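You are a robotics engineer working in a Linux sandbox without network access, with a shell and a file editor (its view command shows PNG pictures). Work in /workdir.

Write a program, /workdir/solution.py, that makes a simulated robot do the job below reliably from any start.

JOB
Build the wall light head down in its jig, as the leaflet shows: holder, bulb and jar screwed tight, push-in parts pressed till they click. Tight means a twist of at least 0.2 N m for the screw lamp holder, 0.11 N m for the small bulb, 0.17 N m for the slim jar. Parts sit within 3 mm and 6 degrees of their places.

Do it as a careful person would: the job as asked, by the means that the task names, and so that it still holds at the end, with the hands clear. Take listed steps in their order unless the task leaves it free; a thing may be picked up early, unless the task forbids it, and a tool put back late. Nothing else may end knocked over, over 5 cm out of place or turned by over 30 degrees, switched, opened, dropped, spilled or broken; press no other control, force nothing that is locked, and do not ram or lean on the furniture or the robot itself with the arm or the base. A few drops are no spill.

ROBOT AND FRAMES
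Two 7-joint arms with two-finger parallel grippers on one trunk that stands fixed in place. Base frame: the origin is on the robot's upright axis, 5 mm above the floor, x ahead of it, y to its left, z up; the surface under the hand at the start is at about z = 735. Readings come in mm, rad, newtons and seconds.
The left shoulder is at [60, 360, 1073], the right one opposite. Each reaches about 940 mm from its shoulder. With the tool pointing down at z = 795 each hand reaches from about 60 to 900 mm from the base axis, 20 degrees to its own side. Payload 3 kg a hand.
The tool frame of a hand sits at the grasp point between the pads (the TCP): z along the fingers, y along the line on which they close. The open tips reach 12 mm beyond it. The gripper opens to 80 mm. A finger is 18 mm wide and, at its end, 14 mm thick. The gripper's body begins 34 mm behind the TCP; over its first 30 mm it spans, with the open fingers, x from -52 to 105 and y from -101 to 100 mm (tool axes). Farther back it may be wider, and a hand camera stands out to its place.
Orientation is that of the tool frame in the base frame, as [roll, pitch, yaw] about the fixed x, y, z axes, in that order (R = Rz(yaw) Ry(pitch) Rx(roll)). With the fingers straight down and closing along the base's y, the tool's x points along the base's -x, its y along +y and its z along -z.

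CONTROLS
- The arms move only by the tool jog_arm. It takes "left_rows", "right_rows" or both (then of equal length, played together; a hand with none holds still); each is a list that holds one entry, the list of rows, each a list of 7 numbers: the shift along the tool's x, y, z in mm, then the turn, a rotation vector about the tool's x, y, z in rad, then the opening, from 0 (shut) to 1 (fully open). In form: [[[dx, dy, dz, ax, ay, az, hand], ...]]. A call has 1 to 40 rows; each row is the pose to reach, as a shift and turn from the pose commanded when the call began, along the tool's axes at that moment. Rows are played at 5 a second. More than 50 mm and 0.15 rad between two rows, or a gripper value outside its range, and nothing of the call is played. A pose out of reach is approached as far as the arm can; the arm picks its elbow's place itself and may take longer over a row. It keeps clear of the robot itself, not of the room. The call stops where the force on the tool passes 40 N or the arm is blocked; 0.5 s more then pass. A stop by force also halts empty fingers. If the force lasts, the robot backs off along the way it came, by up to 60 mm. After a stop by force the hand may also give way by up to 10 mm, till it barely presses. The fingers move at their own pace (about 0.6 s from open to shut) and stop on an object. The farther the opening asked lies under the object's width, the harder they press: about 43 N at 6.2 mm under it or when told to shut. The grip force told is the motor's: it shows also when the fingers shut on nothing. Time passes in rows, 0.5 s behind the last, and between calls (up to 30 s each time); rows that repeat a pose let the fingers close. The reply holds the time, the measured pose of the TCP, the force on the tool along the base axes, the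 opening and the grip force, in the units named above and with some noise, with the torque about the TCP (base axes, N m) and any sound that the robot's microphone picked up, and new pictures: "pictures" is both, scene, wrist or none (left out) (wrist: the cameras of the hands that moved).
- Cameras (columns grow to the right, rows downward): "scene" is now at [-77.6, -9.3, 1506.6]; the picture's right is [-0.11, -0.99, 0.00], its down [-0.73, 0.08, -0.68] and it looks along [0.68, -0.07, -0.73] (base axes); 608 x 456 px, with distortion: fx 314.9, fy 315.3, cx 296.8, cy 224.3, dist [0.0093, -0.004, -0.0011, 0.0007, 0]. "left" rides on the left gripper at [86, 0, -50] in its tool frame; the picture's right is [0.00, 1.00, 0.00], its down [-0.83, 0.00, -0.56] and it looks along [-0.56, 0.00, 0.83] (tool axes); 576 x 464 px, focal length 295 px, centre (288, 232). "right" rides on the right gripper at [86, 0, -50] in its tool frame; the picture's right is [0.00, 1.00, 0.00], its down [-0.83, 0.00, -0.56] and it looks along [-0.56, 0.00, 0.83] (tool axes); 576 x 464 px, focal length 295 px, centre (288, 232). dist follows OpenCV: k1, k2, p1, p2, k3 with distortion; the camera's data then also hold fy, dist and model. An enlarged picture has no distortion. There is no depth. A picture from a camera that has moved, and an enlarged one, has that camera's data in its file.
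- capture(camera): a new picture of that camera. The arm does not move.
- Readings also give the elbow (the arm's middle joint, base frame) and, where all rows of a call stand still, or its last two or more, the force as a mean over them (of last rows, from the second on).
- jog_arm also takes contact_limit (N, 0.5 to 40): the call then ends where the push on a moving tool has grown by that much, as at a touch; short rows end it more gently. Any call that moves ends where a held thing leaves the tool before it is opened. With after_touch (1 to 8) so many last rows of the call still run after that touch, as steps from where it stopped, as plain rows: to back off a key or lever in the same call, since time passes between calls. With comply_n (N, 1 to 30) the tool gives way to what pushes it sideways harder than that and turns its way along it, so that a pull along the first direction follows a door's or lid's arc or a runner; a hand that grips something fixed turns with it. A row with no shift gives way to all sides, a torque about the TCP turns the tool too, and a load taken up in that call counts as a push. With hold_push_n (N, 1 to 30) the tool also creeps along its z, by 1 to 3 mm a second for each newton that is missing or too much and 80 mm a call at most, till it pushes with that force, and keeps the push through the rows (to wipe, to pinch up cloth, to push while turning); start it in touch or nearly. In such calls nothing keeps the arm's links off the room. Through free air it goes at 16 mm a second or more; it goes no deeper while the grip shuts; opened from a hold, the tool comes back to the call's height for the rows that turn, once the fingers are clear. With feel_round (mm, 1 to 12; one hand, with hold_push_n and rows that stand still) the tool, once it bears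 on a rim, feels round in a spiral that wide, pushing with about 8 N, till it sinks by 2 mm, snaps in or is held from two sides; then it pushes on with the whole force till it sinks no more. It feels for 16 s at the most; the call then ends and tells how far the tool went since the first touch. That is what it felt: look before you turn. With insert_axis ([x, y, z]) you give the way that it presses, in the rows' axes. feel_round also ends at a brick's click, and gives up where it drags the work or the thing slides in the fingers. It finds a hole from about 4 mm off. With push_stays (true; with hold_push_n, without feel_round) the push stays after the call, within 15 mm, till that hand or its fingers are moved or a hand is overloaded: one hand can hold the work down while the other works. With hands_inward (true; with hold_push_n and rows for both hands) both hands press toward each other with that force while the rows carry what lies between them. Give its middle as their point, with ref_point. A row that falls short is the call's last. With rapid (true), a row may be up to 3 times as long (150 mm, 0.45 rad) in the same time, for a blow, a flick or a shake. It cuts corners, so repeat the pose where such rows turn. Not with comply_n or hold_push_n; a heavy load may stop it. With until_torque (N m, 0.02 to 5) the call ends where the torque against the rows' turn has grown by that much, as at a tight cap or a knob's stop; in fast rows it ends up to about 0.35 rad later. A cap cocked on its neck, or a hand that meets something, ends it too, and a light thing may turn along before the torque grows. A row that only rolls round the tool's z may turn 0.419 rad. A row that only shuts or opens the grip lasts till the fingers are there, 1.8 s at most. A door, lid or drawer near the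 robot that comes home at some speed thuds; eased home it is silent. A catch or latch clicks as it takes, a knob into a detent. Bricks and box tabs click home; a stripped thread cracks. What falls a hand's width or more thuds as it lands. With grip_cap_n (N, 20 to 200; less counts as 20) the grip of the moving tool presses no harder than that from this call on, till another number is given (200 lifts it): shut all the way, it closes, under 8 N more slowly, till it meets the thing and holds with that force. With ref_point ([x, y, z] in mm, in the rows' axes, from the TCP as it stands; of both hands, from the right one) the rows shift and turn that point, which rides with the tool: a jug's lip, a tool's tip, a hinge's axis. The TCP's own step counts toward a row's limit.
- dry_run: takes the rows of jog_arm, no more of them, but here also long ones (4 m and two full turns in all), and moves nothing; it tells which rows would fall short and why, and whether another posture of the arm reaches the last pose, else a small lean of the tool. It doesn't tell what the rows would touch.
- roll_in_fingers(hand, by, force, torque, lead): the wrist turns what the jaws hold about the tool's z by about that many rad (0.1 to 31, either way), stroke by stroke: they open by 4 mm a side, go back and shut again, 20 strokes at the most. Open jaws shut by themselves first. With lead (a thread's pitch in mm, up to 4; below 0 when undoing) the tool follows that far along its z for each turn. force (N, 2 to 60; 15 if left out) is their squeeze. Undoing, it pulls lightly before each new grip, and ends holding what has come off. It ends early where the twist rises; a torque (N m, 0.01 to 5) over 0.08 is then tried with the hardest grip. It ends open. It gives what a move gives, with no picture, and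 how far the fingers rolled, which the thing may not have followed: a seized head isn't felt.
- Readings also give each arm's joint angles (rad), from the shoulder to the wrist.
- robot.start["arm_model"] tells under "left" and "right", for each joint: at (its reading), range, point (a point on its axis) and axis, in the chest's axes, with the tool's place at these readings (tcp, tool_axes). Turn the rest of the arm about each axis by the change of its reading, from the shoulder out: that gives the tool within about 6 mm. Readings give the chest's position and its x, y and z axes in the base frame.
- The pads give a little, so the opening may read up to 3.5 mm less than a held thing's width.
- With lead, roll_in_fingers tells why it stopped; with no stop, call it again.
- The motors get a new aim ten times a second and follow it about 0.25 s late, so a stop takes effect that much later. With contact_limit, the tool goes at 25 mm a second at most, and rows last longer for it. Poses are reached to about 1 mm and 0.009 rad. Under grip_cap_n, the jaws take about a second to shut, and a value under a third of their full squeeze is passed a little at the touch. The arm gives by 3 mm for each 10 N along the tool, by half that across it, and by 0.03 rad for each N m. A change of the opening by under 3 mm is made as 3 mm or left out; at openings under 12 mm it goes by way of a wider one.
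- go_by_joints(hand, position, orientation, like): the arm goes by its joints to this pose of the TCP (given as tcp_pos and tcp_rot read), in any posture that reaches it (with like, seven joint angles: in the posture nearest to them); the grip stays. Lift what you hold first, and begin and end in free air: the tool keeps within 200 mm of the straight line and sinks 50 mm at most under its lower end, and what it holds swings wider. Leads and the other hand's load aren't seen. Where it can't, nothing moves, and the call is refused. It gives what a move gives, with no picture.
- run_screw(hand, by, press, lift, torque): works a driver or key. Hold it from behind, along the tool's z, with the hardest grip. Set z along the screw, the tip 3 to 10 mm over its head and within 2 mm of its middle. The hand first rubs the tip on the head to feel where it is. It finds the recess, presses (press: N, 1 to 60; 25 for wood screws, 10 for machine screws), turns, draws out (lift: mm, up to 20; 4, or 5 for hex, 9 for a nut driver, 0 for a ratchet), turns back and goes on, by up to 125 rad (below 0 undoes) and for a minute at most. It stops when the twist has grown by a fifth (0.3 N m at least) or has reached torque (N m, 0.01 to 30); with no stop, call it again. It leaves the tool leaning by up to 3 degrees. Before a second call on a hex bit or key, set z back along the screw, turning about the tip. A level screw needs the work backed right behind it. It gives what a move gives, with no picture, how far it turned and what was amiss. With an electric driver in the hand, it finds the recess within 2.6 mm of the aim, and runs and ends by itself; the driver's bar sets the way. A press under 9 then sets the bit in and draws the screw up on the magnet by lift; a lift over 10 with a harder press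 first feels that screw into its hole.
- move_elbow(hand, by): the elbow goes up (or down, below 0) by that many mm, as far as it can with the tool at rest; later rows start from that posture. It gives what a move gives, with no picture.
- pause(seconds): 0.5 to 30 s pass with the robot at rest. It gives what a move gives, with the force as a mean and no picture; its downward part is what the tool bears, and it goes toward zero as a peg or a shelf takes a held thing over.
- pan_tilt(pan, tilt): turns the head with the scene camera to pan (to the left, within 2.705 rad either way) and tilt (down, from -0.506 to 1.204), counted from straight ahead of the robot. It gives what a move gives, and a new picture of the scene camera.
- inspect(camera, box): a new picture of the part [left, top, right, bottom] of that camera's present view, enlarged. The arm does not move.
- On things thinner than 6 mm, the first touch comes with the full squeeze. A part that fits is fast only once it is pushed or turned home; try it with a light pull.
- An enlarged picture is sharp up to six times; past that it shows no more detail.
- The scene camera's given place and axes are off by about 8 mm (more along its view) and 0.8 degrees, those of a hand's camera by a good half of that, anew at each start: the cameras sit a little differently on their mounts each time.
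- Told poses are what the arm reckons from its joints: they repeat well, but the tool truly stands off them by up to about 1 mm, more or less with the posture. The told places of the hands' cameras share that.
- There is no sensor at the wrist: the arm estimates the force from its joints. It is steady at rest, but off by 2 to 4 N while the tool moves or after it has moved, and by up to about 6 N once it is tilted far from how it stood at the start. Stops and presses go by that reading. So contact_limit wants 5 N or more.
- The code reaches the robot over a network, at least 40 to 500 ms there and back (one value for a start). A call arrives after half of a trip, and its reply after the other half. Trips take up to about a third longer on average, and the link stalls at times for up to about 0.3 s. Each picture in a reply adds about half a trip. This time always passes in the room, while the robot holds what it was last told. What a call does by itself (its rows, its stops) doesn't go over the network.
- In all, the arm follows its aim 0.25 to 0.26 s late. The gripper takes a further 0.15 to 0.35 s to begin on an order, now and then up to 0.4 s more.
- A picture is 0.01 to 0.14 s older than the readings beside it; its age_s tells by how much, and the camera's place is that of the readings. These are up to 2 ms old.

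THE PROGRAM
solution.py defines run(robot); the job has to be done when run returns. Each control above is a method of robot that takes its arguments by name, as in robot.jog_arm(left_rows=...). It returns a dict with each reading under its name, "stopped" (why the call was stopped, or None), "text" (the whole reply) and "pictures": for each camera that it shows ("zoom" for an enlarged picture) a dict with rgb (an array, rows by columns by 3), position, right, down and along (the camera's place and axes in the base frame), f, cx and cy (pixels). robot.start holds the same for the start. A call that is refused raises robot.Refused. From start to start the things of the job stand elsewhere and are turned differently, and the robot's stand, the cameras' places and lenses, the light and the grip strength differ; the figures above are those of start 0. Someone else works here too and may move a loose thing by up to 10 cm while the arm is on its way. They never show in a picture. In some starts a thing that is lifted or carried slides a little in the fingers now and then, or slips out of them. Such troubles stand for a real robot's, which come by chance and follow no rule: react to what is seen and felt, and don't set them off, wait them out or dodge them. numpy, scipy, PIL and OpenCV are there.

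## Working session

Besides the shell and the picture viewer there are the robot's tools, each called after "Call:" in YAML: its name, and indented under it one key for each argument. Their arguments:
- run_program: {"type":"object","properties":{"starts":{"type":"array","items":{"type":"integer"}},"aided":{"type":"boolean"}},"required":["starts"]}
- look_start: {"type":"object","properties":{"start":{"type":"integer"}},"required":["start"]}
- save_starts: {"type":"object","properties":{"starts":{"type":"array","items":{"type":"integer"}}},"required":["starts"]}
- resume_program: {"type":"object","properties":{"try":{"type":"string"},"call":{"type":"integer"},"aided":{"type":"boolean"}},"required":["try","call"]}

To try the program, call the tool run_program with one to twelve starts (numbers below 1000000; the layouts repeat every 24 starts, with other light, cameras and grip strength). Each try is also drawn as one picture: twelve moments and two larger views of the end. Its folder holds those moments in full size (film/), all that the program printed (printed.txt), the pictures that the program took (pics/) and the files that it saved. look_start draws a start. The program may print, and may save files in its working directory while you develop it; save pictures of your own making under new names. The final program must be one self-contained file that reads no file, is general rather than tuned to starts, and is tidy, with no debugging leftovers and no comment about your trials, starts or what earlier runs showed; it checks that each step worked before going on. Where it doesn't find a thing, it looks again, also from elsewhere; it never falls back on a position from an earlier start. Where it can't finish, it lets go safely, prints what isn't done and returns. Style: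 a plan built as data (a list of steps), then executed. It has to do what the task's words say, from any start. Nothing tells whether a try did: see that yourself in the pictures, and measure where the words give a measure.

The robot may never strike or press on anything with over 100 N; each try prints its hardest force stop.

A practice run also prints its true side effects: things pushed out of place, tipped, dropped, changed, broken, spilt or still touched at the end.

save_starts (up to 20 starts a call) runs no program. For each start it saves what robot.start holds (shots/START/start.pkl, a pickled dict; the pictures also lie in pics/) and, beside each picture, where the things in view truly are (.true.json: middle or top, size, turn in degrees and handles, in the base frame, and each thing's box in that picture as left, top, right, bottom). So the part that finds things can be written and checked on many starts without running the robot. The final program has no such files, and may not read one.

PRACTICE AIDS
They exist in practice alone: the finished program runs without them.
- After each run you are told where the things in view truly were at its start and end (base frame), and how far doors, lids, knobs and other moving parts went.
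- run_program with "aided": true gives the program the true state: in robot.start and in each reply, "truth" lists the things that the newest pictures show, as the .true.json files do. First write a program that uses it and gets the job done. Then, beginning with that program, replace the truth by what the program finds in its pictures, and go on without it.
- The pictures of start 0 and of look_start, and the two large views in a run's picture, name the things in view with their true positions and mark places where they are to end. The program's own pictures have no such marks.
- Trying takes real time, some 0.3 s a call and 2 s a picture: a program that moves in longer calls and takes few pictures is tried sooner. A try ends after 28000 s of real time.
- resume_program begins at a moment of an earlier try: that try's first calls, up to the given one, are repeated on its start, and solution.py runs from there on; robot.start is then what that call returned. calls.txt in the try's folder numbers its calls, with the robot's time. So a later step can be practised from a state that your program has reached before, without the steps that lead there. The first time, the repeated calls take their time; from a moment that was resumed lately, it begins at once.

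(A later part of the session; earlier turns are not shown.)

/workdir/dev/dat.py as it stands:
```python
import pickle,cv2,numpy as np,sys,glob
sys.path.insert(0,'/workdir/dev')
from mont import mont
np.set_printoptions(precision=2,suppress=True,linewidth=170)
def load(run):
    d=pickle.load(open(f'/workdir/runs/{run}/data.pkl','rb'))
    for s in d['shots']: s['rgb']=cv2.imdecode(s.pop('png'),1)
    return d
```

```bash
cd /workdir && cat src/60_bench.py src/70_hands.py
```

```text
# ---------------------------------------------------------------- what is where

FIXTURES = {"jig": leeway(10, 0.15, 5, 0.001), "leaflet": leeway(15, 0.15, 4, 0.03),
            "left board": leeway(15, 0.15, 0.05, 0.0003), "right board": leeway(15, 0.15, 0.05, 0.0003)}
LOOSE = leeway(4, 0.15)
PAIRS = ("disc", "connector")
CRADLED = ("hood", "plate")
# Where things are looked for: the middle of the area from the jig, and its reach along x and y.
WHOLE_TABLE = ((-30, 0, 0), (340, 640))
AREAS = {"leaflet": ((300, 0, 0), (150, 260)),
         "left board": ((-30, 300, 0), (225, 225)), "right board": ((-30, -300, 0), (225, 225))}
TABLE = Shape(Block(WOOD, (250, 1100), (-900, 900), (-60, 0)), step=400)
# From the jig, which stands in the middle of the table: the wall at its left end and the side table at its right end.
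SURROUNDINGS = Shape(Block(GREY, (-900, 900), (690, 1200), (0, 1200)),
                     Block(WHITE, (-300, 900), (-1200, -720), (0, 200)), step=900)


class Bench:
    """The table and the things on it, as far as the cameras have shown them."""

    def __init__(self):
        self.things, self.stack = [], []
        self.height = 735.0
        self.middle = np.zeros(3)  # where the jig was first seen

    def named(self, *names):
        return [thing for thing in self.things if thing.name in names]

    @property
    def jig(self):
        return self.things[0]

    @property
    def boards(self):
        return self.named("left board", "right board")

    @property
    def surroundings(self):
        return [Thing("surroundings", SURROUNDINGS, pose(self.middle))] if self.stack else []

    def besides(self, *things):
        """The table and all that is on it and round it, but for the given things."""
        return [Thing("table", TABLE, shift(z=self.height)), *self.surroundings,
                *(thing for thing in self.things if thing not in things)]

    def brink(self, point):
        """How far a point lies beyond the nearest platform's edge, the way out over that edge, and its height."""
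        edges = [(np.inf, X, 0.0)]
        for platform in self.named(*PLATFORMS):
            local, box = apply(inv(platform.place), point)[:2], platform.shape.boxes[0, :2]
            over = np.concatenate([box[:, 0] - local, local - box[:, 1]])
            edges.append((over.max(), platform.place[:3, :3] @ [-X, -Y, X, Y][over.argmax()], PLATFORMS[platform.name]))
        return min(edges, key=lambda edge: edge[0])

    def teeters(self, part):
        """Whether a part lies on the very edge of a platform, from where it could roll away."""
        beyond, _, rise = self.brink(apply(part.place, part.shape.centre))
        lowest = apply(part.place, part.shape.points)[:, 2].min()
        return (part.shape.round and abs(part.place[2, 2]) < 0.5 and beyond > -min(part.shape.radius / 4, 8)
                and lowest > self.height + rise - 2.5)

    def spots(self):
        """Where parts can be laid down: on the boards, and on the table between them."""
        on_boards = [apply(board.place, (x, y, 0)) for board in self.boards for x, y in itertools.product(
            *(spread(low + 45, high - 45, 30) for low, high in board.shape.boxes[0, :2]))]
        back, middle, _ = self.jig.middle
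        front = min([spot[0] for spot in on_boards], default=back)
        return on_boards, np.array(list(itertools.product(spread(front, back, 30), middle + spread(-180, 180, 30),
                                                          [self.height])))

    def grounds(self, shape, middle, reach, cell):
        """Frames of the surfaces in each cell: the table, a platform, or the slope from its edge down."""
        frames = []
        for x, y in itertools.product(*(at + spread(-far, far, cell) for at, far in zip(middle, reach))):
            beyond, out, rise = self.brink((x, y, self.height))
            if beyond > -cell / 2:
                frames.append(shift(x, y, self.height))
            if beyond < cell / 2:
                frames.append(shift(x, y, self.height + rise))
            elif self.things and len(self.boards) < 2:
                frames.append(shift(x, y, self.height + BOARD))
            if abs(beyond - shape.radius / 3) < (cell + shape.radius) / 2:
                slope = turn(min(0.4, 0.8 * rise / shape.radius) * np.cross(Z, out))
                frames.append(shift(x, y, self.height + 0.67 * rise) @ slope)
        return np.array(frames)

    def find(self, name, clues, middle, reach, fallen=False, hints=(), faint=False):
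        """Adds the likeliest such thing within reach (along x and y) of middle, if it is likely enough."""
        shape = SHAPES[name]
        cell = np.clip(1.3 * shape.radius, 40, 150)
        for clue in clues:
            clue.leave_out(self.things, self.height)
            if shape.colour == GLASS:
                clue.mark_glass(self.named(*PLATFORMS), self.height)
        grounds = self.grounds(shape, middle, reach, cell)
        if name in FIXTURES:
            grounds = grounds[grounds[:, 2, 3] == self.height]
        guesses = candidates(clues, shape, tumbled(shape) if fallen else ATTITUDES[name], grounds, cell, self.things)
        merit, place = likeliest(clues, name, [*guesses, *hints], self.things, FIXTURES.get(name, LOOSE))
        found = merit > (0.35 if name == "jig" else 0.12 if faint or name in FIXTURES else 0.27)
        if found:
            self.things.append(Thing(name, LEAFLET_STAND if name == "leaflet" else shape, place))
        return found

    def begin(self, clues):
        """Begins the map afresh with the jig; tells whether it shows."""
        self.things = []
        if self.find("jig", clues, (620, 0), (250, 300)):
            self.stack, self.middle = [self.jig], self.jig.place[:3, 3]
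        return bool(self.things)

    def find_stack(self, clues):
        """Finds the jig again near where it stood, and moves all that is on it along."""
        known, jig = self.things, self.jig
        self.things = [thing for thing in known if thing not in self.stack]
        if self.find("jig", clues, jig.middle, (150, 150), hints=[jig.place]):
            change = self.things[-1].place @ inv(jig.place)
            for thing in self.stack:
                thing.place = change @ thing.place
        self.things = known

    def calibrate(self, clues, things, reaches):
        """Finds how the cameras truly sit on the hands, from things seen in many postures; returns how well."""
        views = [clue.view for clue in clues]
        free = {thing: FIXTURES.get(thing.name, LOOSE) for thing in things}
        free.update({view.mount: leeway(8, 0.02) for view in views})
        if max(reaches) < 4:
            free.update({view.slack: SLACK for view in views})
        shares = fit(views, things, free, self.things, reaches)
        self.height = self.jig.place[2, 3]
        return shares[0]

    def pin_down_jig(self, clues, needed):
        """Fits the jig and the cameras to all overviews; tells whether the needed share of its outline was found."""
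        rough = self.jig.place
        for way in (0 * X, X, -X, Y, -Y, Z, -Z):
            self.jig.place = pose(30 * way) @ rough
            fit([clue.view for clue in clues], [self.jig], {self.jig: FIXTURES["jig"]}, reaches=(30, 24, 18, 14, 10))
            if self.calibrate(clues, [self.jig], (16, 12, 9, 7, 5, 12, 9, 7, 5, 4, 3, 2)) > needed:
                return True
            for clue in clues:
                clue.view.mount.place = pose()
        self.jig.place, self.height = rough, rough[2, 3]
        return False

    def lacks(self, name):
        return len(self.named(name)) < 1 + (name in PAIRS)

    def take_stock(self, clues, names, **how):
        """Looks in the overviews for such things, all over the table."""
        for name in names:
            offset, reach = AREAS.get(name, WHOLE_TABLE)
            while self.lacks(name) and self.find(name, clues, self.middle + offset, reach, **how):
                pass

    def map_out(self, clues):
        """Calibrates the cameras finely on the jig and the large parts, then finds all the rest."""
        self.calibrate(clues, [self.jig], (2, 1.5, 1))
        self.middle = self.jig.place[:3, 3]
        self.take_stock(clues, ["leaflet", "hood", "pipe", "disc"])
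        self.calibrate(clues, self.named("jig", "hood", "pipe", "disc"), (3, 2, 1.5, 1))
        self.take_stock(clues, ATTITUDES)
        self.take_stock(clues, ATTITUDES, faint=True)  # better to keep clear of a doubtful part than to overlook it

    def map_again(self, clues, missing):
        """Finds the loose parts afresh, and the missing one in whatever way it lies."""
        self.things = [thing for thing in self.things if thing in self.stack or thing.name in FIXTURES]
        self.take_stock(clues, ATTITUDES)
        self.take_stock(clues, [missing], fallen=True)


# ---------------------------------------------------------------- getting about and looking

MARGIN, TRUNK_CLEARANCE = 18.0, 200.0

# Where the left camera stands from the jig for an overview, its bearing and its tilt; the right one mirrors them.
OUTLOOKS = [((-210, 130, 380), 0, 0.35), ((-270, 0, 250), 0, -0.45), ((-25, -150, 300), 1.4, 0),
            ((-20, 0, 330), 0, 0.5), ((60, 36, 300), -2.6, 0.2), ((-25, 150, 300), -1.4, 0),
            ((-30, 400, 330), -1.4, 0), ((-30, 300, 380), 0, 0.15), ((-210, 330, 380), 0, 0.4)]


def outward(bearing, elevation):
    return (turn(bearing * Z) @ turn(-elevation * Y))[:3, 0]


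class Hands:
    """Takes the hands from place to place clear of everything, and looks with their cameras."""

    def __init__(self, rig, bench):
        self.rig, self.bench = rig, bench

    def obstacles(self):
        return self.bench.besides(*(arm.held for arm in self.rig.arms))

    def route(self, arm, goal):
        """A way to goal over all that stands between; None if it is out of reach or the other arm is in the way."""
        (posture,), (cost,) = arm.chain.solve(goal)
        if np.isinf(cost):
            return None
        poses, postures = arm.sweep(goal, posture)
        obstacles = [thing for thing in self.obstacles() if thing.shape is not SURROUNDINGS]
        other = arm.other.ground() + self.bench.surroundings
        for tool, joints in zip(poses, postures):
            while room_between(arm.body(tool, joints), obstacles, MARGIN) < MARGIN:
                tool[2, 3] += 15
        heights = cv2.dilate(poses[:, 2, 3].copy(), np.ones(3)).ravel()
        poses[:, 2, 3] = np.minimum(np.maximum.accumulate(heights), np.maximum.accumulate(heights[::-1])[::-1])
        rooms = [room_between(arm.body(tool, joints), other, MARGIN) for tool, joints in zip(poses, postures)]
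        rows = paced([arm.pose, *poses, goal], 0.6 if arm.held else 1.0)
        tight = min(rooms) < max(min(rooms[0], rooms[-1]) - 6, min(rooms[0], 4))
        return None if tight or arm.would_meet(rows) else rows

    def travel(self, arm, goal):
        """Takes a hand to goal; the other one makes room if it is empty."""
        route = self.route(arm, goal)
        if not arm.other.held and (route is None or arm.crosses(goal, arm.chain.solve(goal)[0])):
            self.park(arm.other)
            route = self.route(arm, goal)
        if route is None:
            self.park(arm)
            route = self.route(arm, goal)
        self.drive(arm, route)

    def drive(self, arm, route):
        """Follows a route with the elbow up, in legs that are the shorter the nearer the elbow is to the wall."""
        if route is None:
            raise Trouble(f"there is no free way for the {arm.name} hand")
        arm.raise_elbow()
        while route:
            room = min([thing.distance(arm.read("elbow")[None], 900) for thing in self.bench.surroundings], default=200)
            leg = arm.leg(route[:max(3, int((room - 100) / 20))])
            arm.follow(leg)
            arm.raise_elbow()
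            route = route[len(leg):]

    def parking(self, arm):
        aside = max(400, arm.side * self.bench.middle[1] + 520) if self.bench.stack else 400
        return arm.aimed(np.array([430, arm.side * aside, self.bench.height + 380]), 0, 0.2)

    def park(self, arm):
        """Takes a hand to its own side, edging away from the other arm first where that is needed."""
        if arm.caught or gap(arm.pose, self.parking(arm))[0] < 10:
            return
        route = self.route(arm, self.parking(arm))
        for way in (arm.side * Y, -arm.pose[:3, 2], Z, X, arm.side * Y, Z):
            escape = route is None and self.route(arm, pose(90 * way) @ arm.pose)
            if escape:
                self.drive(arm, escape)
                route = self.route(arm, self.parking(arm))
        self.drive(arm, route)
        arm.untwist()

    def ease_arms(self):
        for arm in self.rig.arms:
            if arm.twist > 1.5 and not arm.held:
                with suppress(Trouble):
                    self.park(arm)

    def overview(self, arm, eye, bearing, tilt):
        """The clues in an overview from about there; none if the arm cannot get there."""
        inward = unit((arm.chain.points[0] - eye) * (1, 1, 0))
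        goals = [arm.aimed(eye + way * inward, bearing, tilt) for way in (0, 50, -50, 100, -100)]
        costs = arm.chain.solve(goals)[1] + 0.7 * np.arange(len(goals))
        if np.isinf(costs.min()):
            return []
        try:
            self.travel(arm, goals[costs.argmin()])
        except Trouble:
            return []
        return [Clues(arm.overview())]

    def find_jig(self):
        """Looks for the jig from one place after another; tells whether it showed."""
        for arm in self.rig.arms:
            self.park(arm)
        for x, arm in itertools.product((420, 520), self.rig.arms):
            clues = self.overview(arm, np.array([x, arm.side * 120, self.bench.height + 390]), 0, 0.3)
            if clues and self.bench.begin(clues):
                return True
        return False

    def look_round(self, point):
        """The clues in overviews of the table round a point."""
        arm, clues = self.nearer(point), []
        arm.opening = WIDEST
        for bearing in (0, 1.2, 2.4, -1.2, -2.4):
            eye = np.array([*point[:2], self.bench.height + 330]) - 120 * outward(bearing, 0)
            clues += self.overview(arm, eye, bearing, 0.2)
        return clues

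    def survey(self):
        """The clues in overviews of the whole table, taken with both cameras."""
        clues = []
        for arm in self.rig.arms:
            self.park(arm.other)
            for eye, bearing, tilt in OUTLOOKS:
                eye = self.bench.middle + np.multiply(eye, (1, arm.side, 1))
                clues += self.overview(arm, eye, arm.side * bearing, tilt)
        return clues

    def vantages(self, arm, points, eyes, distances):
        """Tool poses and postures that show the points from another side than the eyes do, the best first."""
        target, hiding = points.mean(axis=0), self.bench.things + arm.other.body()[:3]
        spots = []
        for bearing, elevation, far in itertools.product(spread(0, 2 * PI, PI / 7), (0.25, 0.55, 0.95), distances):
            out = outward(bearing, elevation)
            across = min([norm(np.cross(out, unit(eye - target))) for eye in eyes], default=1)
            if (target + far * out)[0] > TRUNK_CLEARANCE:
                spots.append((in_sight(target + far * out, points, hiding).mean() * min(across, 0.9) * (1 - far / 2000)
                              * (1 - 0.4 * abs(elevation - 0.55)), bearing, elevation, far))
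        spots = sorted(spots, reverse=True)[:50]
        goals, costs, rolls = [], [], (0, 0.9, -0.9, 1.8, -1.8, PI)
        for (worth, bearing, elevation, far), roll, dip in itertools.product(spots, rolls, (0, 0.4)):
            facing = turn(bearing * Z) @ turn(-(elevation + PI / 2) * Y) @ turn((roll - PI / 2) * Z) @ turn(dip * X)
            goals.append(pose(target + far * outward(bearing, elevation), facing) @ inv(arm.told))
            costs.append(5 * (1 - worth / max(spots[0][0], 0.01)))
        postures, effort = arm.chain.solve(goals)
        costs = costs + effort + 0.25 * np.abs(postures - arm.joints).max(axis=1)
        return [(goals[k], postures[k]) for k in costs.argsort() if np.isfinite(costs[k])]

    def watch(self, arm, points, eyes=(), keep_out=()):
        """Takes an empty hand to where its camera shows the points well; tells whether there is such a place."""
        obstacles = self.obstacles() + arm.other.ground() + list(keep_out)
        free = (goal for distances in ((210, 310), (430,), (560,))
                for goal, joints in self.vantages(arm, points[sample(len(points), 40)], eyes, distances)
                if not arm.crosses(goal, joints) and room_between(arm.body(goal, joints), obstacles, 27) >= 27)
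        for goal in itertools.islice(free, 12):
            with suppress(Trouble):
                self.drive(arm, self.route(arm, goal))
                return True
        return False

    def close_ups(self, arm, thing, count, views=()):
        """Adds close-ups of a thing from so many more sides to the views."""
        views = list(views)
        for _ in range(count):
            if self.watch(arm, apply(thing.place, thing.shape.points), [view.camera[:3, 3] for view in views]):
                views += arm.close_ups((thing.middle, thing.shape.radius + 12))
        return views

    def nearer(self, point):
        """The nearer of the empty hands."""
        return min(self.rig.arms, key=lambda arm: (bool(arm.held), norm(point - arm.chain.points[0])))
```

```bash
cd /workdir && ./lg 046_start142 | grep -v "pick ->" | tail -60; ls runs/046_start142 runs/046_start142/ov
```

```text
1020 # jog_arm left {'contact_limit': 7} touch F [-1.2 1.6 -3.2] w 12.80
1020 probed <0.0 0.2 9.4|0.0 0.2 0.0>
1021 # jog_arm left {'contact_limit': 9} touch F [-1.4 -0.3 0.8] w 12.80
1021 probed <-0.3 0.6 6.3|-0.1 -0.6 -0.0>
1022 grip left 18 -> 17.80 0.00
1032 m170 pin 4 share 0.78 moved [ 0.5 -0.7 6. ] 1.3deg
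1032 verify 0.00 <0.5 0.3 6.5|0.4 -1.2 -0.0>
1032 finishing -> (1.77 left <604.7 75.4 917.2|5.6 -3.3 61.5> G(w0 t8 z41))
1032 press_home (1.77 left <604.7 75.4 917.2|5.6 -3.3 61.5> G(w0 t8 z41)) pin
1033 grip left 0 -> 0.00 16.30
1039 # jog_arm left {'contact_limit': 7} touch F [0.4 0.4 0.5] w 0.00
1039 press pin left
1040 # jog_arm left {'contact_limit': 15} touch F [-1.4 1. 1.6] w 0.00
1041 # jog_arm left {'contact_limit': 24} touch {'heard': 'snap'} F [-2.1 1. 4.4] w 0.00
1051 m171 pin 4 share 0.73 moved [-1.5 -1.3 0.7] 0.7deg
1051 verify 0.00 <0.7 -0.0 0.8|-0.3 0.8 0.0>
1051 ===== step 14 bulb t=1440 cpu=388
1063 m172 bulb 3 share 0.73 moved [ 0.6 -0.2 0. ] 0.9deg
1066 m173 bulb 1 share 0.78 moved [-1. -0.4 0. ] 0.3deg
1070 grip right 0 -> 12.40 32.20
1071 hand_over -> (1.25 right <490.9 -240.0 857.2|29.8 41.8 -86.9> G(w31.2 t-0 z46))
1071 pass_on (1.25 right <490.9 -240.0 857.2|29.8 41.8 -86.9> G(w31.2 t-0 z46))
1078 m174 bulb 2 share 0.76 moved [-0.2 2.4 -0.1] 0.4deg
1078 m175 bulb 2 share 0.76 moved [-0.2 2.4 -0.1] 0.4deg
1078 m176 bulb 2 share 0.76 moved [-0.2 2.4 -0.1] 0.4deg
1078 hand_over -> (1.25 right <490.9 -240.0 857.2|29.9 41.9 -86.9> G(w31.2 t-0 z46))
1078 pass_on (1.25 right <490.9 -240.0 857.2|29.9 41.9 -86.9> G(w31.2 t-0 z46))
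1084 m177 bulb 2 share 0.78 moved [-0.1 0. 0.4] 0.4deg
1084 m178 bulb 2 share 0.77 moved [-0. -0. 0.3] 0.3deg
1084 m179 bulb 2 share 0.77 moved [-0.1 0. 0.3] 0.4deg
1087 m180 bulb 3 share 0.79 moved [-0.5 0.2 -0.2] 0.3deg
1091 grip left 0 -> 30.00 32.30
1092 grip right 21.40 -> 21.20 0.20
1093 insert (0.01 left <581.0 -3.8 968.3|-0.5 0.4 105.2> 0.00) bulb
1101 m181 bulb 4 share 0.76 moved [0.1 0.4 0.2] 0.1deg
1101 m182 bulb 4 share 0.76 moved [0.1 0.4 0.2] 0.1deg
1101 m183 bulb 4 share 0.75 moved [0.1 0.4 0.1] 0.1deg
1106 m184 bulb 4 share 0.74 moved [-0.2 0.1 -0.1] 0.4deg
1106 m185 bulb 4 share 0.74 moved [-0.2 0.1 -0. ] 0.3deg
1106 m186 bulb 4 share 0.74 moved [-0.2 0.1 -0.1] 0.4deg
1106 lower bulb left 0.00
1111 # jog_arm left {'contact_limit': 7} touch F [-2.2 1.1 -1.4] w 30.00
1111 probed <-0.2 -0.1 15.1|-0.5 -0.2 0.0>
1112 # jog_arm left {'contact_limit': 9} touch F [-1.9 1.9 0.4] w 30.00
1112 probed <0.1 -0.1 6.4|0.2 0.1 -0.0>
1112 screw bulb left
1115 # roll_in_fingers left {'hand': 'left', 'by': 30, 'force': 20, 'torque': 0.14850000000000002, 'lead': 2.8} STOP the twist at the wrist rose to the torque asked for {'fingers rolled': 11.729, 'str
1117 grip left 47.20 -> 47.20 0.10
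1127 m187 bulb 4 share 0.81 moved [-0.7 -1.2 0.7] 0.3deg
1127 verify 0.00 <-0.2 0.0 0.7|0.1 0.4 0.0>
1127 ===== step 15 jar t=1592 cpu=405
1138 m188 jar 3 share 0.65 moved [-5.5 6. -0.7] 0.7deg
1141 m189 jar 1 share 0.71 moved [-0.9 -0.8 0.1] 1.2deg
1144 grip right 0 -> 51.20 31.80
1145 hand_over -> (1.25 right <490.7 -240.0 857.1|29.8 41.8 -86.8> G(w52 t-0 z85))
1145 pass_on (1.25 right <490.7 -240.0 857.1|29.8 41.8 -86.8> G(w52 t-0 z85))
1147 # DROP jog_arm stopped in row 5 (right hand): the held thing left the tool; the commanded pose is now the measured one 80.00 27.00
1147 TROUBLE pass_on the jar slipped out of the right hand
1147 look_for jar jar
1413 TROUBLE locate the jar was not found
runs/046_start142:
calls.txt
film
film.png
found.pkl
log.txt
m
ov
pics
printed.txt
solution.py
state0.pkl
state1.pkl
state10.pkl
state11.pkl
state12.pkl
state13.pkl
state14.pkl
state15.pkl
state2.pkl
state3.pkl
state4.pkl
state5.pkl
state6.pkl
state7.pkl
state8.pkl
state9.pkl
texts.txt

runs/046_start142/ov:
0012.pkl
0020.pkl
0026.pkl
0032.pkl
0038.pkl
0045.pkl
0051.pkl
0057.pkl
0064.pkl
0070.pkl
0078.pkl
0084.pkl
0090.pkl
0096.pkl
0102.pkl
0108.pkl
0114.pkl
0120.pkl
0126.pkl
0811.pkl
0817.pkl
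0823.pkl
0830.pkl
0837.pkl
1154.pkl
1160.pkl
1166.pkl
1173.pkl
1180.pkl
1190.pkl
1196.pkl
1202.pkl
1208.pkl
1215.pkl
1221.pkl
1227.pkl
1234.pkl
1240.pkl
1248.pkl
1256.pkl
1262.pkl
1268.pkl
1274.pkl
1280.pkl
1286.pkl
1292.pkl
1298.pkl
1307.pkl
1313.pkl
1319.pkl
1325.pkl
1332.pkl
1338.pkl
1344.pkl
1351.pkl
1357.pkl
1365.pkl
1371.pkl
1377.pkl
1383.pkl
1389.pkl
1395.pkl
1401.pkl
1407.pkl
1413.pkl
```

```bash
cd /workdir && ./tx 046_start142 1144 1145 1146 1147 | cut -c1-900; ./rd 046_start142 right 1143-1148; cat dev/lab.py | head -120
```

```text
1144 jog_arm {} t: 1615.9
1145 jog_arm {} t: 1617.5
1143 1613.8 [671.3 -379.3 785.0] [2.876 -0.033 0.803] F [-1.7 0.8 0.4] w 66.0 
1144 1615.9 [671.4 -378.8 785.1] [2.881 -0.037 0.805] F [-1.8 0.9 0.9] w 51.2 
1145 1617.5 [662.7 -372.5 823.9] [2.881 -0.037 0.805] F [0.5 0.6 -2.5] w 51.2 
import os
os.environ['OPENBLAS_NUM_THREADS']='1'
exec(open('/workdir/dev/dat.py').read())
import time
for f in sorted(glob.glob('/workdir/src/[0-9]*.py')): exec(compile(open(f).read(),f,'exec'))
def overlay(v,things,others=(),gamma=0.75,up=1,crop=None):
    im=(255*(v.rgb[...,::-1]/255)**gamma).astype('uint8')
    if up!=1: im=cv2.resize(im,None,fx=up,fy=up,interpolation=cv2.INTER_CUBIC)
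    im=np.ascontiguousarray(im); allp=[]
    for t in things:
        p,n,_=v.contour(t,[o for o in [*things,*others] if o is not t],2000)
        for q in v.project(apply(t.place,p)):
            q=(q+0.5)*up-0.5; allp.append(q); cv2.circle(im,(int(q[0]*16),int(q[1]*16)),10,(0,255,0),-1,cv2.LINE_AA,4)
    if crop and allp:
        a=np.array(allp); c=(a.min(0)+a.max(0))/2; h=(a.max(0)-a.min(0)).max()*0.6
        s=crop/(2*h); im=cv2.warpAffine(im,np.array([[s,0,crop/2-s*c[0]],[0,s,crop/2-s*c[1]]]),(crop,crop))
    im=np.ascontiguousarray(im[::-1,::-1]); cv2.putText(im,str(getattr(v,'i','')),(3,18),0,0.6,(0,255,255),2)
    return im
def slacks(views): return {v.slack:SLACK for v in views}
def edge_report(views,thing,others=(),reach=1.5,minn=12):
    """per circle / line: least-squares shift of the edge"""
    groups={}; sh=thing.shape
    for v in views:
        m=match(v,thing,others,reach,3000)
        if not m: continue
        miss,local=misses(m)
        push=np.column_stack([m.normals,-(m.normals*local[:,:2]).sum(1)/local[:,2]])*v.f/local[:,2:]
        own=push@(inv(v.camera)@thing.place)[:3,:3]; k=np.linalg.norm(own,axis=1); own/=k[:,None]; miss=miss/k
        for p,g,e,c in zip(m.points,own,miss,m.clear):
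            if c<0.4: continue
            key=None
            for x,y,r0,z0,r1,z1,_ in sh.cones:
                r=np.hypot(p[0]-x,p[1]-y); o=unit([p[0]-x,p[1]-y,0])
                if abs(r-r0)+abs(p[2]-z0)<1e-4: key=f'rim@{x:g},{y:g} r{r0:g} z{z0:g}'; row=[g@o,g[2],g[0]*(x!=0),g[1]*(x!=0)]; break
                if z1>p[2]>z0 and abs(r-r0-(r1-r0)*(p[2]-z0)/(z1-z0))<1e-4: key=f'side@{x:g},{y:g} r{r0:g} z{z0:g}'; row=[g@o,0,g[0]*(x!=0),g[1]*(x!=0)]
            if key is None:
                j=np.abs(sh.edges[:,:3]-p).sum(1).argmin(); t=sh.edges[j,3:6]
                if abs(t).max()<0.9999: key='mark'; row=[g@np.cross(t,Z),0,g[0],g[1]]
                else: key='line '+','.join('*' if abs(a)>0.5 else f'{b:g}' for a,b in zip(t,p)); row=[*(g*(1-abs(t))),0]
            groups.setdefault(key,[]).append((*row,-e))
    out=[]
    for k,g in sorted(groups.items()):
        g=np.array(g)
        if len(g)<minn: continue
        A,b=g[:,:4],g[:,4]; w=np.ones(len(b))
        for it in range(12):
            x=np.linalg.solve(A.T@(A*w[:,None])+0.01*w.sum()*np.eye(4),A.T@(w*b)); w=1/(1+((A@x-b)/0.15)**2)
        out.append(f"{k} n{len(g)}: {' '.join(f'{a:.2f}' for a in (x[:3] if k[0]=='l' else x if abs(x[2:]).sum() else x[:2]))} e{np.median(abs(A@x-b)):.2f}")
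    print(thing.name,' | '.join(out))
def true_place(t,shape,mid=None):
    R=turn(t['yaw']*DEG*Z); return pose(t['centre'],R)@pose(-np.array(shape.middle if mid is None else mid))
LONG={'hood':'cone hood','disc':'centring disc','spacer':'spacer tube','lid':'drilled lid','holder':'screw lamp holder','sleeve':'sealing sleeve','pipe':'bracket pipe','connector':'lever connector','cover':'bracket cover','plate':'wall plate','bulb':'small bulb','jar':'slim jar','collar':'trim collar','jig':'lamp jig'}
def rectify(v,place,o,ax,ay,rx,ry,scale,tick=10,gamma=0.6):
    xs=np.arange(rx[0],rx[1],1/scale); ys=np.arange(ry[1],ry[0],-1/scale)
    P=np.array(o,float)+xs[None,:,None]*np.array(ax)+ys[:,None,None]*np.array(ay)
    im=cv2.remap(v.rgb[...,::-1],v.project(apply(place,P)).astype('f4'),None,cv2.INTER_CUBIC)
    im=np.ascontiguousarray((255*(im/255)**gamma).astype('uint8'))
    for x in np.arange(np.ceil(rx[0]/tick)*tick,rx[1],tick):
        u=int(round((x-rx[0])*scale)); cv2.putText(im,f'{x:g}',(u-8,12),0,0.4,(0,255,255),1)
        for y in np.arange(np.ceil(ry[0]/tick)*tick,ry[1],tick):
            w=int(round((ry[1]-y)*scale)); cv2.circle(im,(u,w),1,(0,0,255),-1); cv2.putText(im,f'{y:g}',(0,w+4),0,0.4,(0,255,255),1)
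    return im
def survey_views(run):
    d=load(run); M={h:Offset() for h in('left','right')}; V=[]
    for i,s in enumerate(d['shots']):
        a=s['rgb']; s['rgb']=joined(joined(a[:464,:576],a[:464,576:],1),joined(a[464:,:576],a[464:,576:],1),0)
        T=s['told']; p=dict(rgb=s['rgb'],position=T[:3,3],right=T[:3,0],down=T[:3,1],along=T[:3,2],f=s['f'],cx=s['centre'][0]+.5,cy=s['centre'][1]+.5)
        v=View(p,M[s['hand']],Offset(),[t for h,w in s['widths'].items() for t in hand_at(s['tools'][h],w)]); v.tag=s['tag']; v.hand=s['hand']; v.i=i; V.append(v)
    return d,V,M
def meas(run,n):
    d=pickle.load(open(f'/workdir/runs/{run}/m/{n:03d}.pkl','rb')); V=[]; sl={}
    for i,s in enumerate(d['views']):
        T=s['told']; p=dict(rgb=cv2.imdecode(s['png'],1),position=T[:3,3],right=T[:3,0],down=T[:3,1],along=T[:3,2],f=s['f'],cx=s['centre'][0]+.5,cy=s['centre'][1]+.5)
        m=Offset(); m.place=s['mount']; v=View(p,m,sl.setdefault(s['slack'],Offset()),[Thing(a,FINGER if a=='finger' else PALM,b) for a,b in s['hands']]); v.i=i; V.append(v)
    b=Bench(); b.things=[Thing(a,LEAFLET_STAND if a=='leaflet' else SHAPES[a],p) for a,p in d['things']]; b.stack=[b.things[k] for k in d['stack']]; b.height=b.jig.place[2,3]; b.middle=b.jig.place[:3,3]
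    B=Builder.__new__(Builder); B.bench=b
    return B,b.things[d['part']],V
def crop(v,things,point,radius,size=400,gamma=0.55,others=()):
    c=v.project(point); r=radius*v.f/norm(point-v.camera[:3,3]); s=size/2/r
    up=unit(v.project(point+Z)-c); R=s*np.array([[-up[1],up[0]],[-up[0],-up[1]]]); A=np.column_stack([R,size/2-R@c])
    im=cv2.warpAffine((255*(v.rgb[...,::-1]/255)**gamma).astype('uint8'),A,(size,size),flags=cv2.INTER_CUBIC)
    for k,t in enumerate(things):
        p,n,_=v.contour(t,[o for o in [*things,*others] if o is not t],2000)
        for q in v.project(apply(t.place,p))@R.T+A[:,2]: cv2.circle(im,(int(q[0]*16),int(q[1]*16)),14,(0,255,0) if k==0 else (255,0,255),-1,cv2.LINE_AA,4)
    return im
import re
class Fake:
    class Refused(Exception): pass
    def __init__(s,n): s.start=pickle.load(open(f'/workdir/shots/{n%24}/start.pkl','rb'))
def rig_at(run,call):
    r=Rig(Fake(int(run.split('start')[1])))
    for l in open(f'/workdir/runs/{run}/texts.txt'):
        if int(l.split()[0])>call: break
        for k,v in re.findall(r'; ((?:left|right)_[a-z_ ]+): (\[[^]]*\]|[\d.]+)',l): r.state[k]=eval(v)
    for a in r.arms: a.opening=a.width
    return r
def last_m(run,name,k=-1,views=None):
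    return int([m for m in re.findall(r' m(\d+) '+name+r' (\d+)',open(f'/workdir/runs/{run}/log.txt').read()) if views in (None,int(m[1]))][k][0])
def planner_at(run,n,step):
    B,p,V=meas(run,n); B.rig=Rig(Fake(int(run.split('start')[1]))); B.hands=Hands(B.rig,B.bench)
    B.measure(p,V,twins(p))
    if p.shape.round: p.place=p.place@turn(np.arctan2(p.place[2,1],p.place[2,0])*Z)
    return B,p,V,B.planner(PLAN[step],p)
def gs(g): return f'w{g.width:g}t{np.arctan2(g.tool[2,0],-g.tool[2,2])/DEG:.0f}z{g.tool[2,3]:.0f}'
import json
def history(run,pt,lo,hi,radius,size=220,most=8):
    out=[]; pt=np.array(pt,float)
    for k in range(lo,hi+1):
        f=f'/workdir/runs/{run}/pics/{k:03d}_zoom.json'
        if not os.path.exists(f): continue
        j=json.load(open(f)); j['rgb']=np.zeros((464,576,3)); v=View(j,Offset(),Offset(),[])
        if v.inside(v.project(pt),10): out.append((k,f,v))
    ims=[]
    for i in sorted(set(np.linspace(0,len(out)-1,most).astype(int))):
        k,f,v=out[i]; v.rgb=cv2.imread(f[:-4]+'png')[...,::-1]; im=crop(v,[],pt,radius,size,0.8); cv2.putText(im,str(k),(3,18),0,0.6,(0,255,255),2); ims.append(im)
    return np.hstack(ims)
def overviews(run,lo,hi,state=0):
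    """Views of the overviews that a run took between two calls"""
    st=pickle.load(open(f'/workdir/runs/{run}/state{state}.pkl','rb')); M=[Offset(),Offset()]
    for m,p in zip(M,st['mounts']): m.place=p
```

View /workdir/runs/046_start142/film.png

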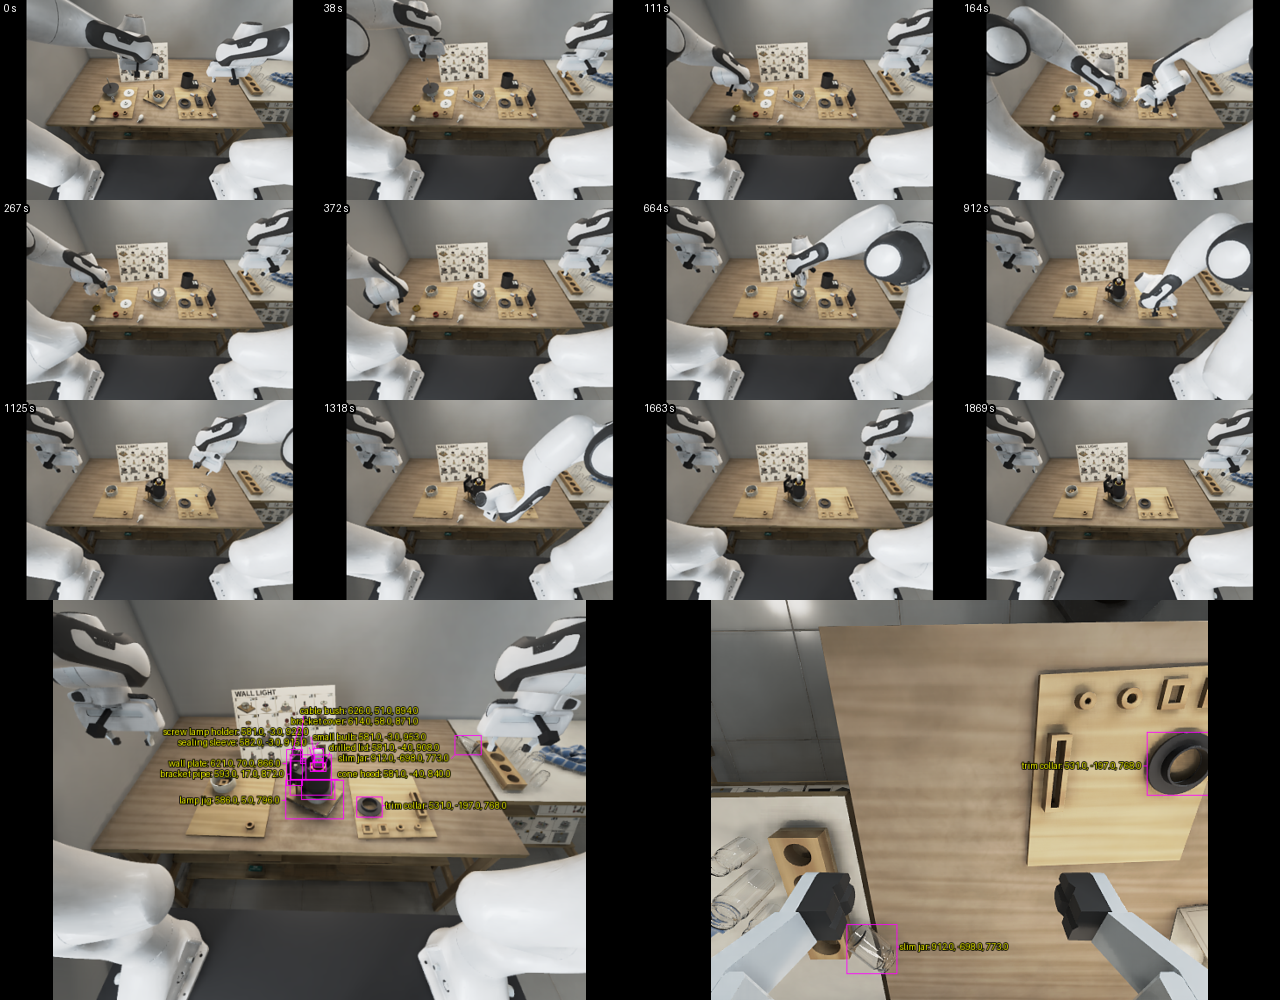

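```bash
cd /workdir && grep -E "^(1145|1146|1147) " runs/046_start142/texts.txt | cut -c1-1200; sed -n 1143,1150p runs/046_start142/calls.txt | cut -c1-300; sed -n 120,200p dev/lab.py
```

```text
1145 jog_arm {} t: 1617.5 ; left_tcp_pos: [504.7, 516.2, 1060.0] ; left_tcp_rot: [-3.14, -0.199, 3.138] ; left_ft_force: [-2.1, -0.1, -0.2] ; left_ft_torque: [0.04, -0.31, 0.55] ; left_grip_width: 80.0 ; left_finger_force: 0.1 ; left_joint angles: [-0.361, -0.106, 0.045, 2.189, -0.059, 1.25, -0.298] ; left_elbow: [107.0, 373.9, 1396.0] ; right_tcp_pos: [662.7, -372.5, 823.9] ; right_tcp_rot: [2.881, -0.037, 0.805] ; right_ft_force: [0.5, 0.6, -2.5] ; right_ft_torque: [-0.05, 0.04, -0.06] ; right_grip_width: 51.2 ; right_finger_force: 31.0 ; right_joint angles: [-0.38, 0.539, 0.337, 2.105, -0.827, 0.412, -3.302] ; right_elbow: [283.1, -420.0, 1304.0] ; right joints allow a turn about the tool's z of: [6.283, -0.524] ; chest position: [0.1, -0.0, 1073.1] ; chest axes: [[1.0, -0.0001, -0.0002], [0.0001, 1.0, 0.0], [0.0002, 0.0, 1.0]] ; head pan, tilt: [0.021, 0.843]
1143 1613.8 s jog_arm
1144 1615.9 s jog_arm
1145 1617.5 s jog_arm
1146 1619.3 s dry_run
1147 1620.7 s jog_arm
1148 1620.8 s dry_run
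1149 1625.2 s jog_arm
1150 1627.4 s jog_arm
    for m,p in zip(M,st['mounts']): m.place=p
    V=[]; k=lo; P=lambda k:f'/workdir/runs/{run}/pics/{k:03d}_zoom.'
    while k<=hi:
        if all(os.path.exists(P(k+i)+'json') for i in range(4)) and abs(json.load(open(P(k)+'json'))['cx']-576)<9 and abs(json.load(open(P(k+3)+'json'))['cx'])<9:
            j=json.load(open(P(k)+'json')); t=[cv2.imread(P(k+i)+'png')[...,::-1] for i in range(4)]
            j['rgb']=joined(joined(t[0],t[1],1),joined(t[2],t[3],1),0); r=rig_at(run,k)
            a=int(np.argmin([norm(a.eye-j['position']) for a in r.arms]))
            v=View(j,M[a],Offset(),[p for a in r.arms for p in hand_at(a.pose,a.width)]); v.i=k; V.append(v); k+=4
        else: k+=1
    return V
def bench_at(run,state):
    d=pickle.load(open(f'/workdir/runs/{run}/state{state}.pkl','rb')); b=Bench()
    b.things=[Thing(a,LEAFLET_STAND if a=='leaflet' else SHAPES[a],p) for a,p in d['things']]; b.stack=[b.things[k] for k in d['stack']]; b.height=d['height']; b.middle=b.jig.place[:3,3]; return b
def survey_of(rn):
    t=open(f'/workdir/runs/{rn}/log.txt').read(); end=int(re.search(r'(\d+) +mounts',t)[1]); first=[int(x) for x in re.findall(r'(\d+) +find jig',t)][-1]
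    M={h:Offset() for h in('left','right')}; V=[]
    for f in sorted(glob.glob(f'/workdir/runs/{rn}/ov/*.pkl')):
        if first<=int(f[-8:-4])<=end:
            s=pickle.load(open(f,'rb')); P=s['told']; p=dict(rgb=cv2.imdecode(s['png'],1),position=P[:3,3],right=P[:3,0],down=P[:3,1],along=P[:3,2],f=s['f'],cx=s['centre'][0]+.5,cy=s['centre'][1]+.5)
            V.append(View(p,M[s['arm']],Offset(),[Thing(a,FINGER if a=='finger' else PALM,b) for a,b in s['hands']]))
    x=[float(a) for a in re.split('[ |]',re.findall(r'find jig \S+ <(.*)>',t)[-1])]
    return V,M,pose(x[:3],turn(x[5]*DEG*Z))
```

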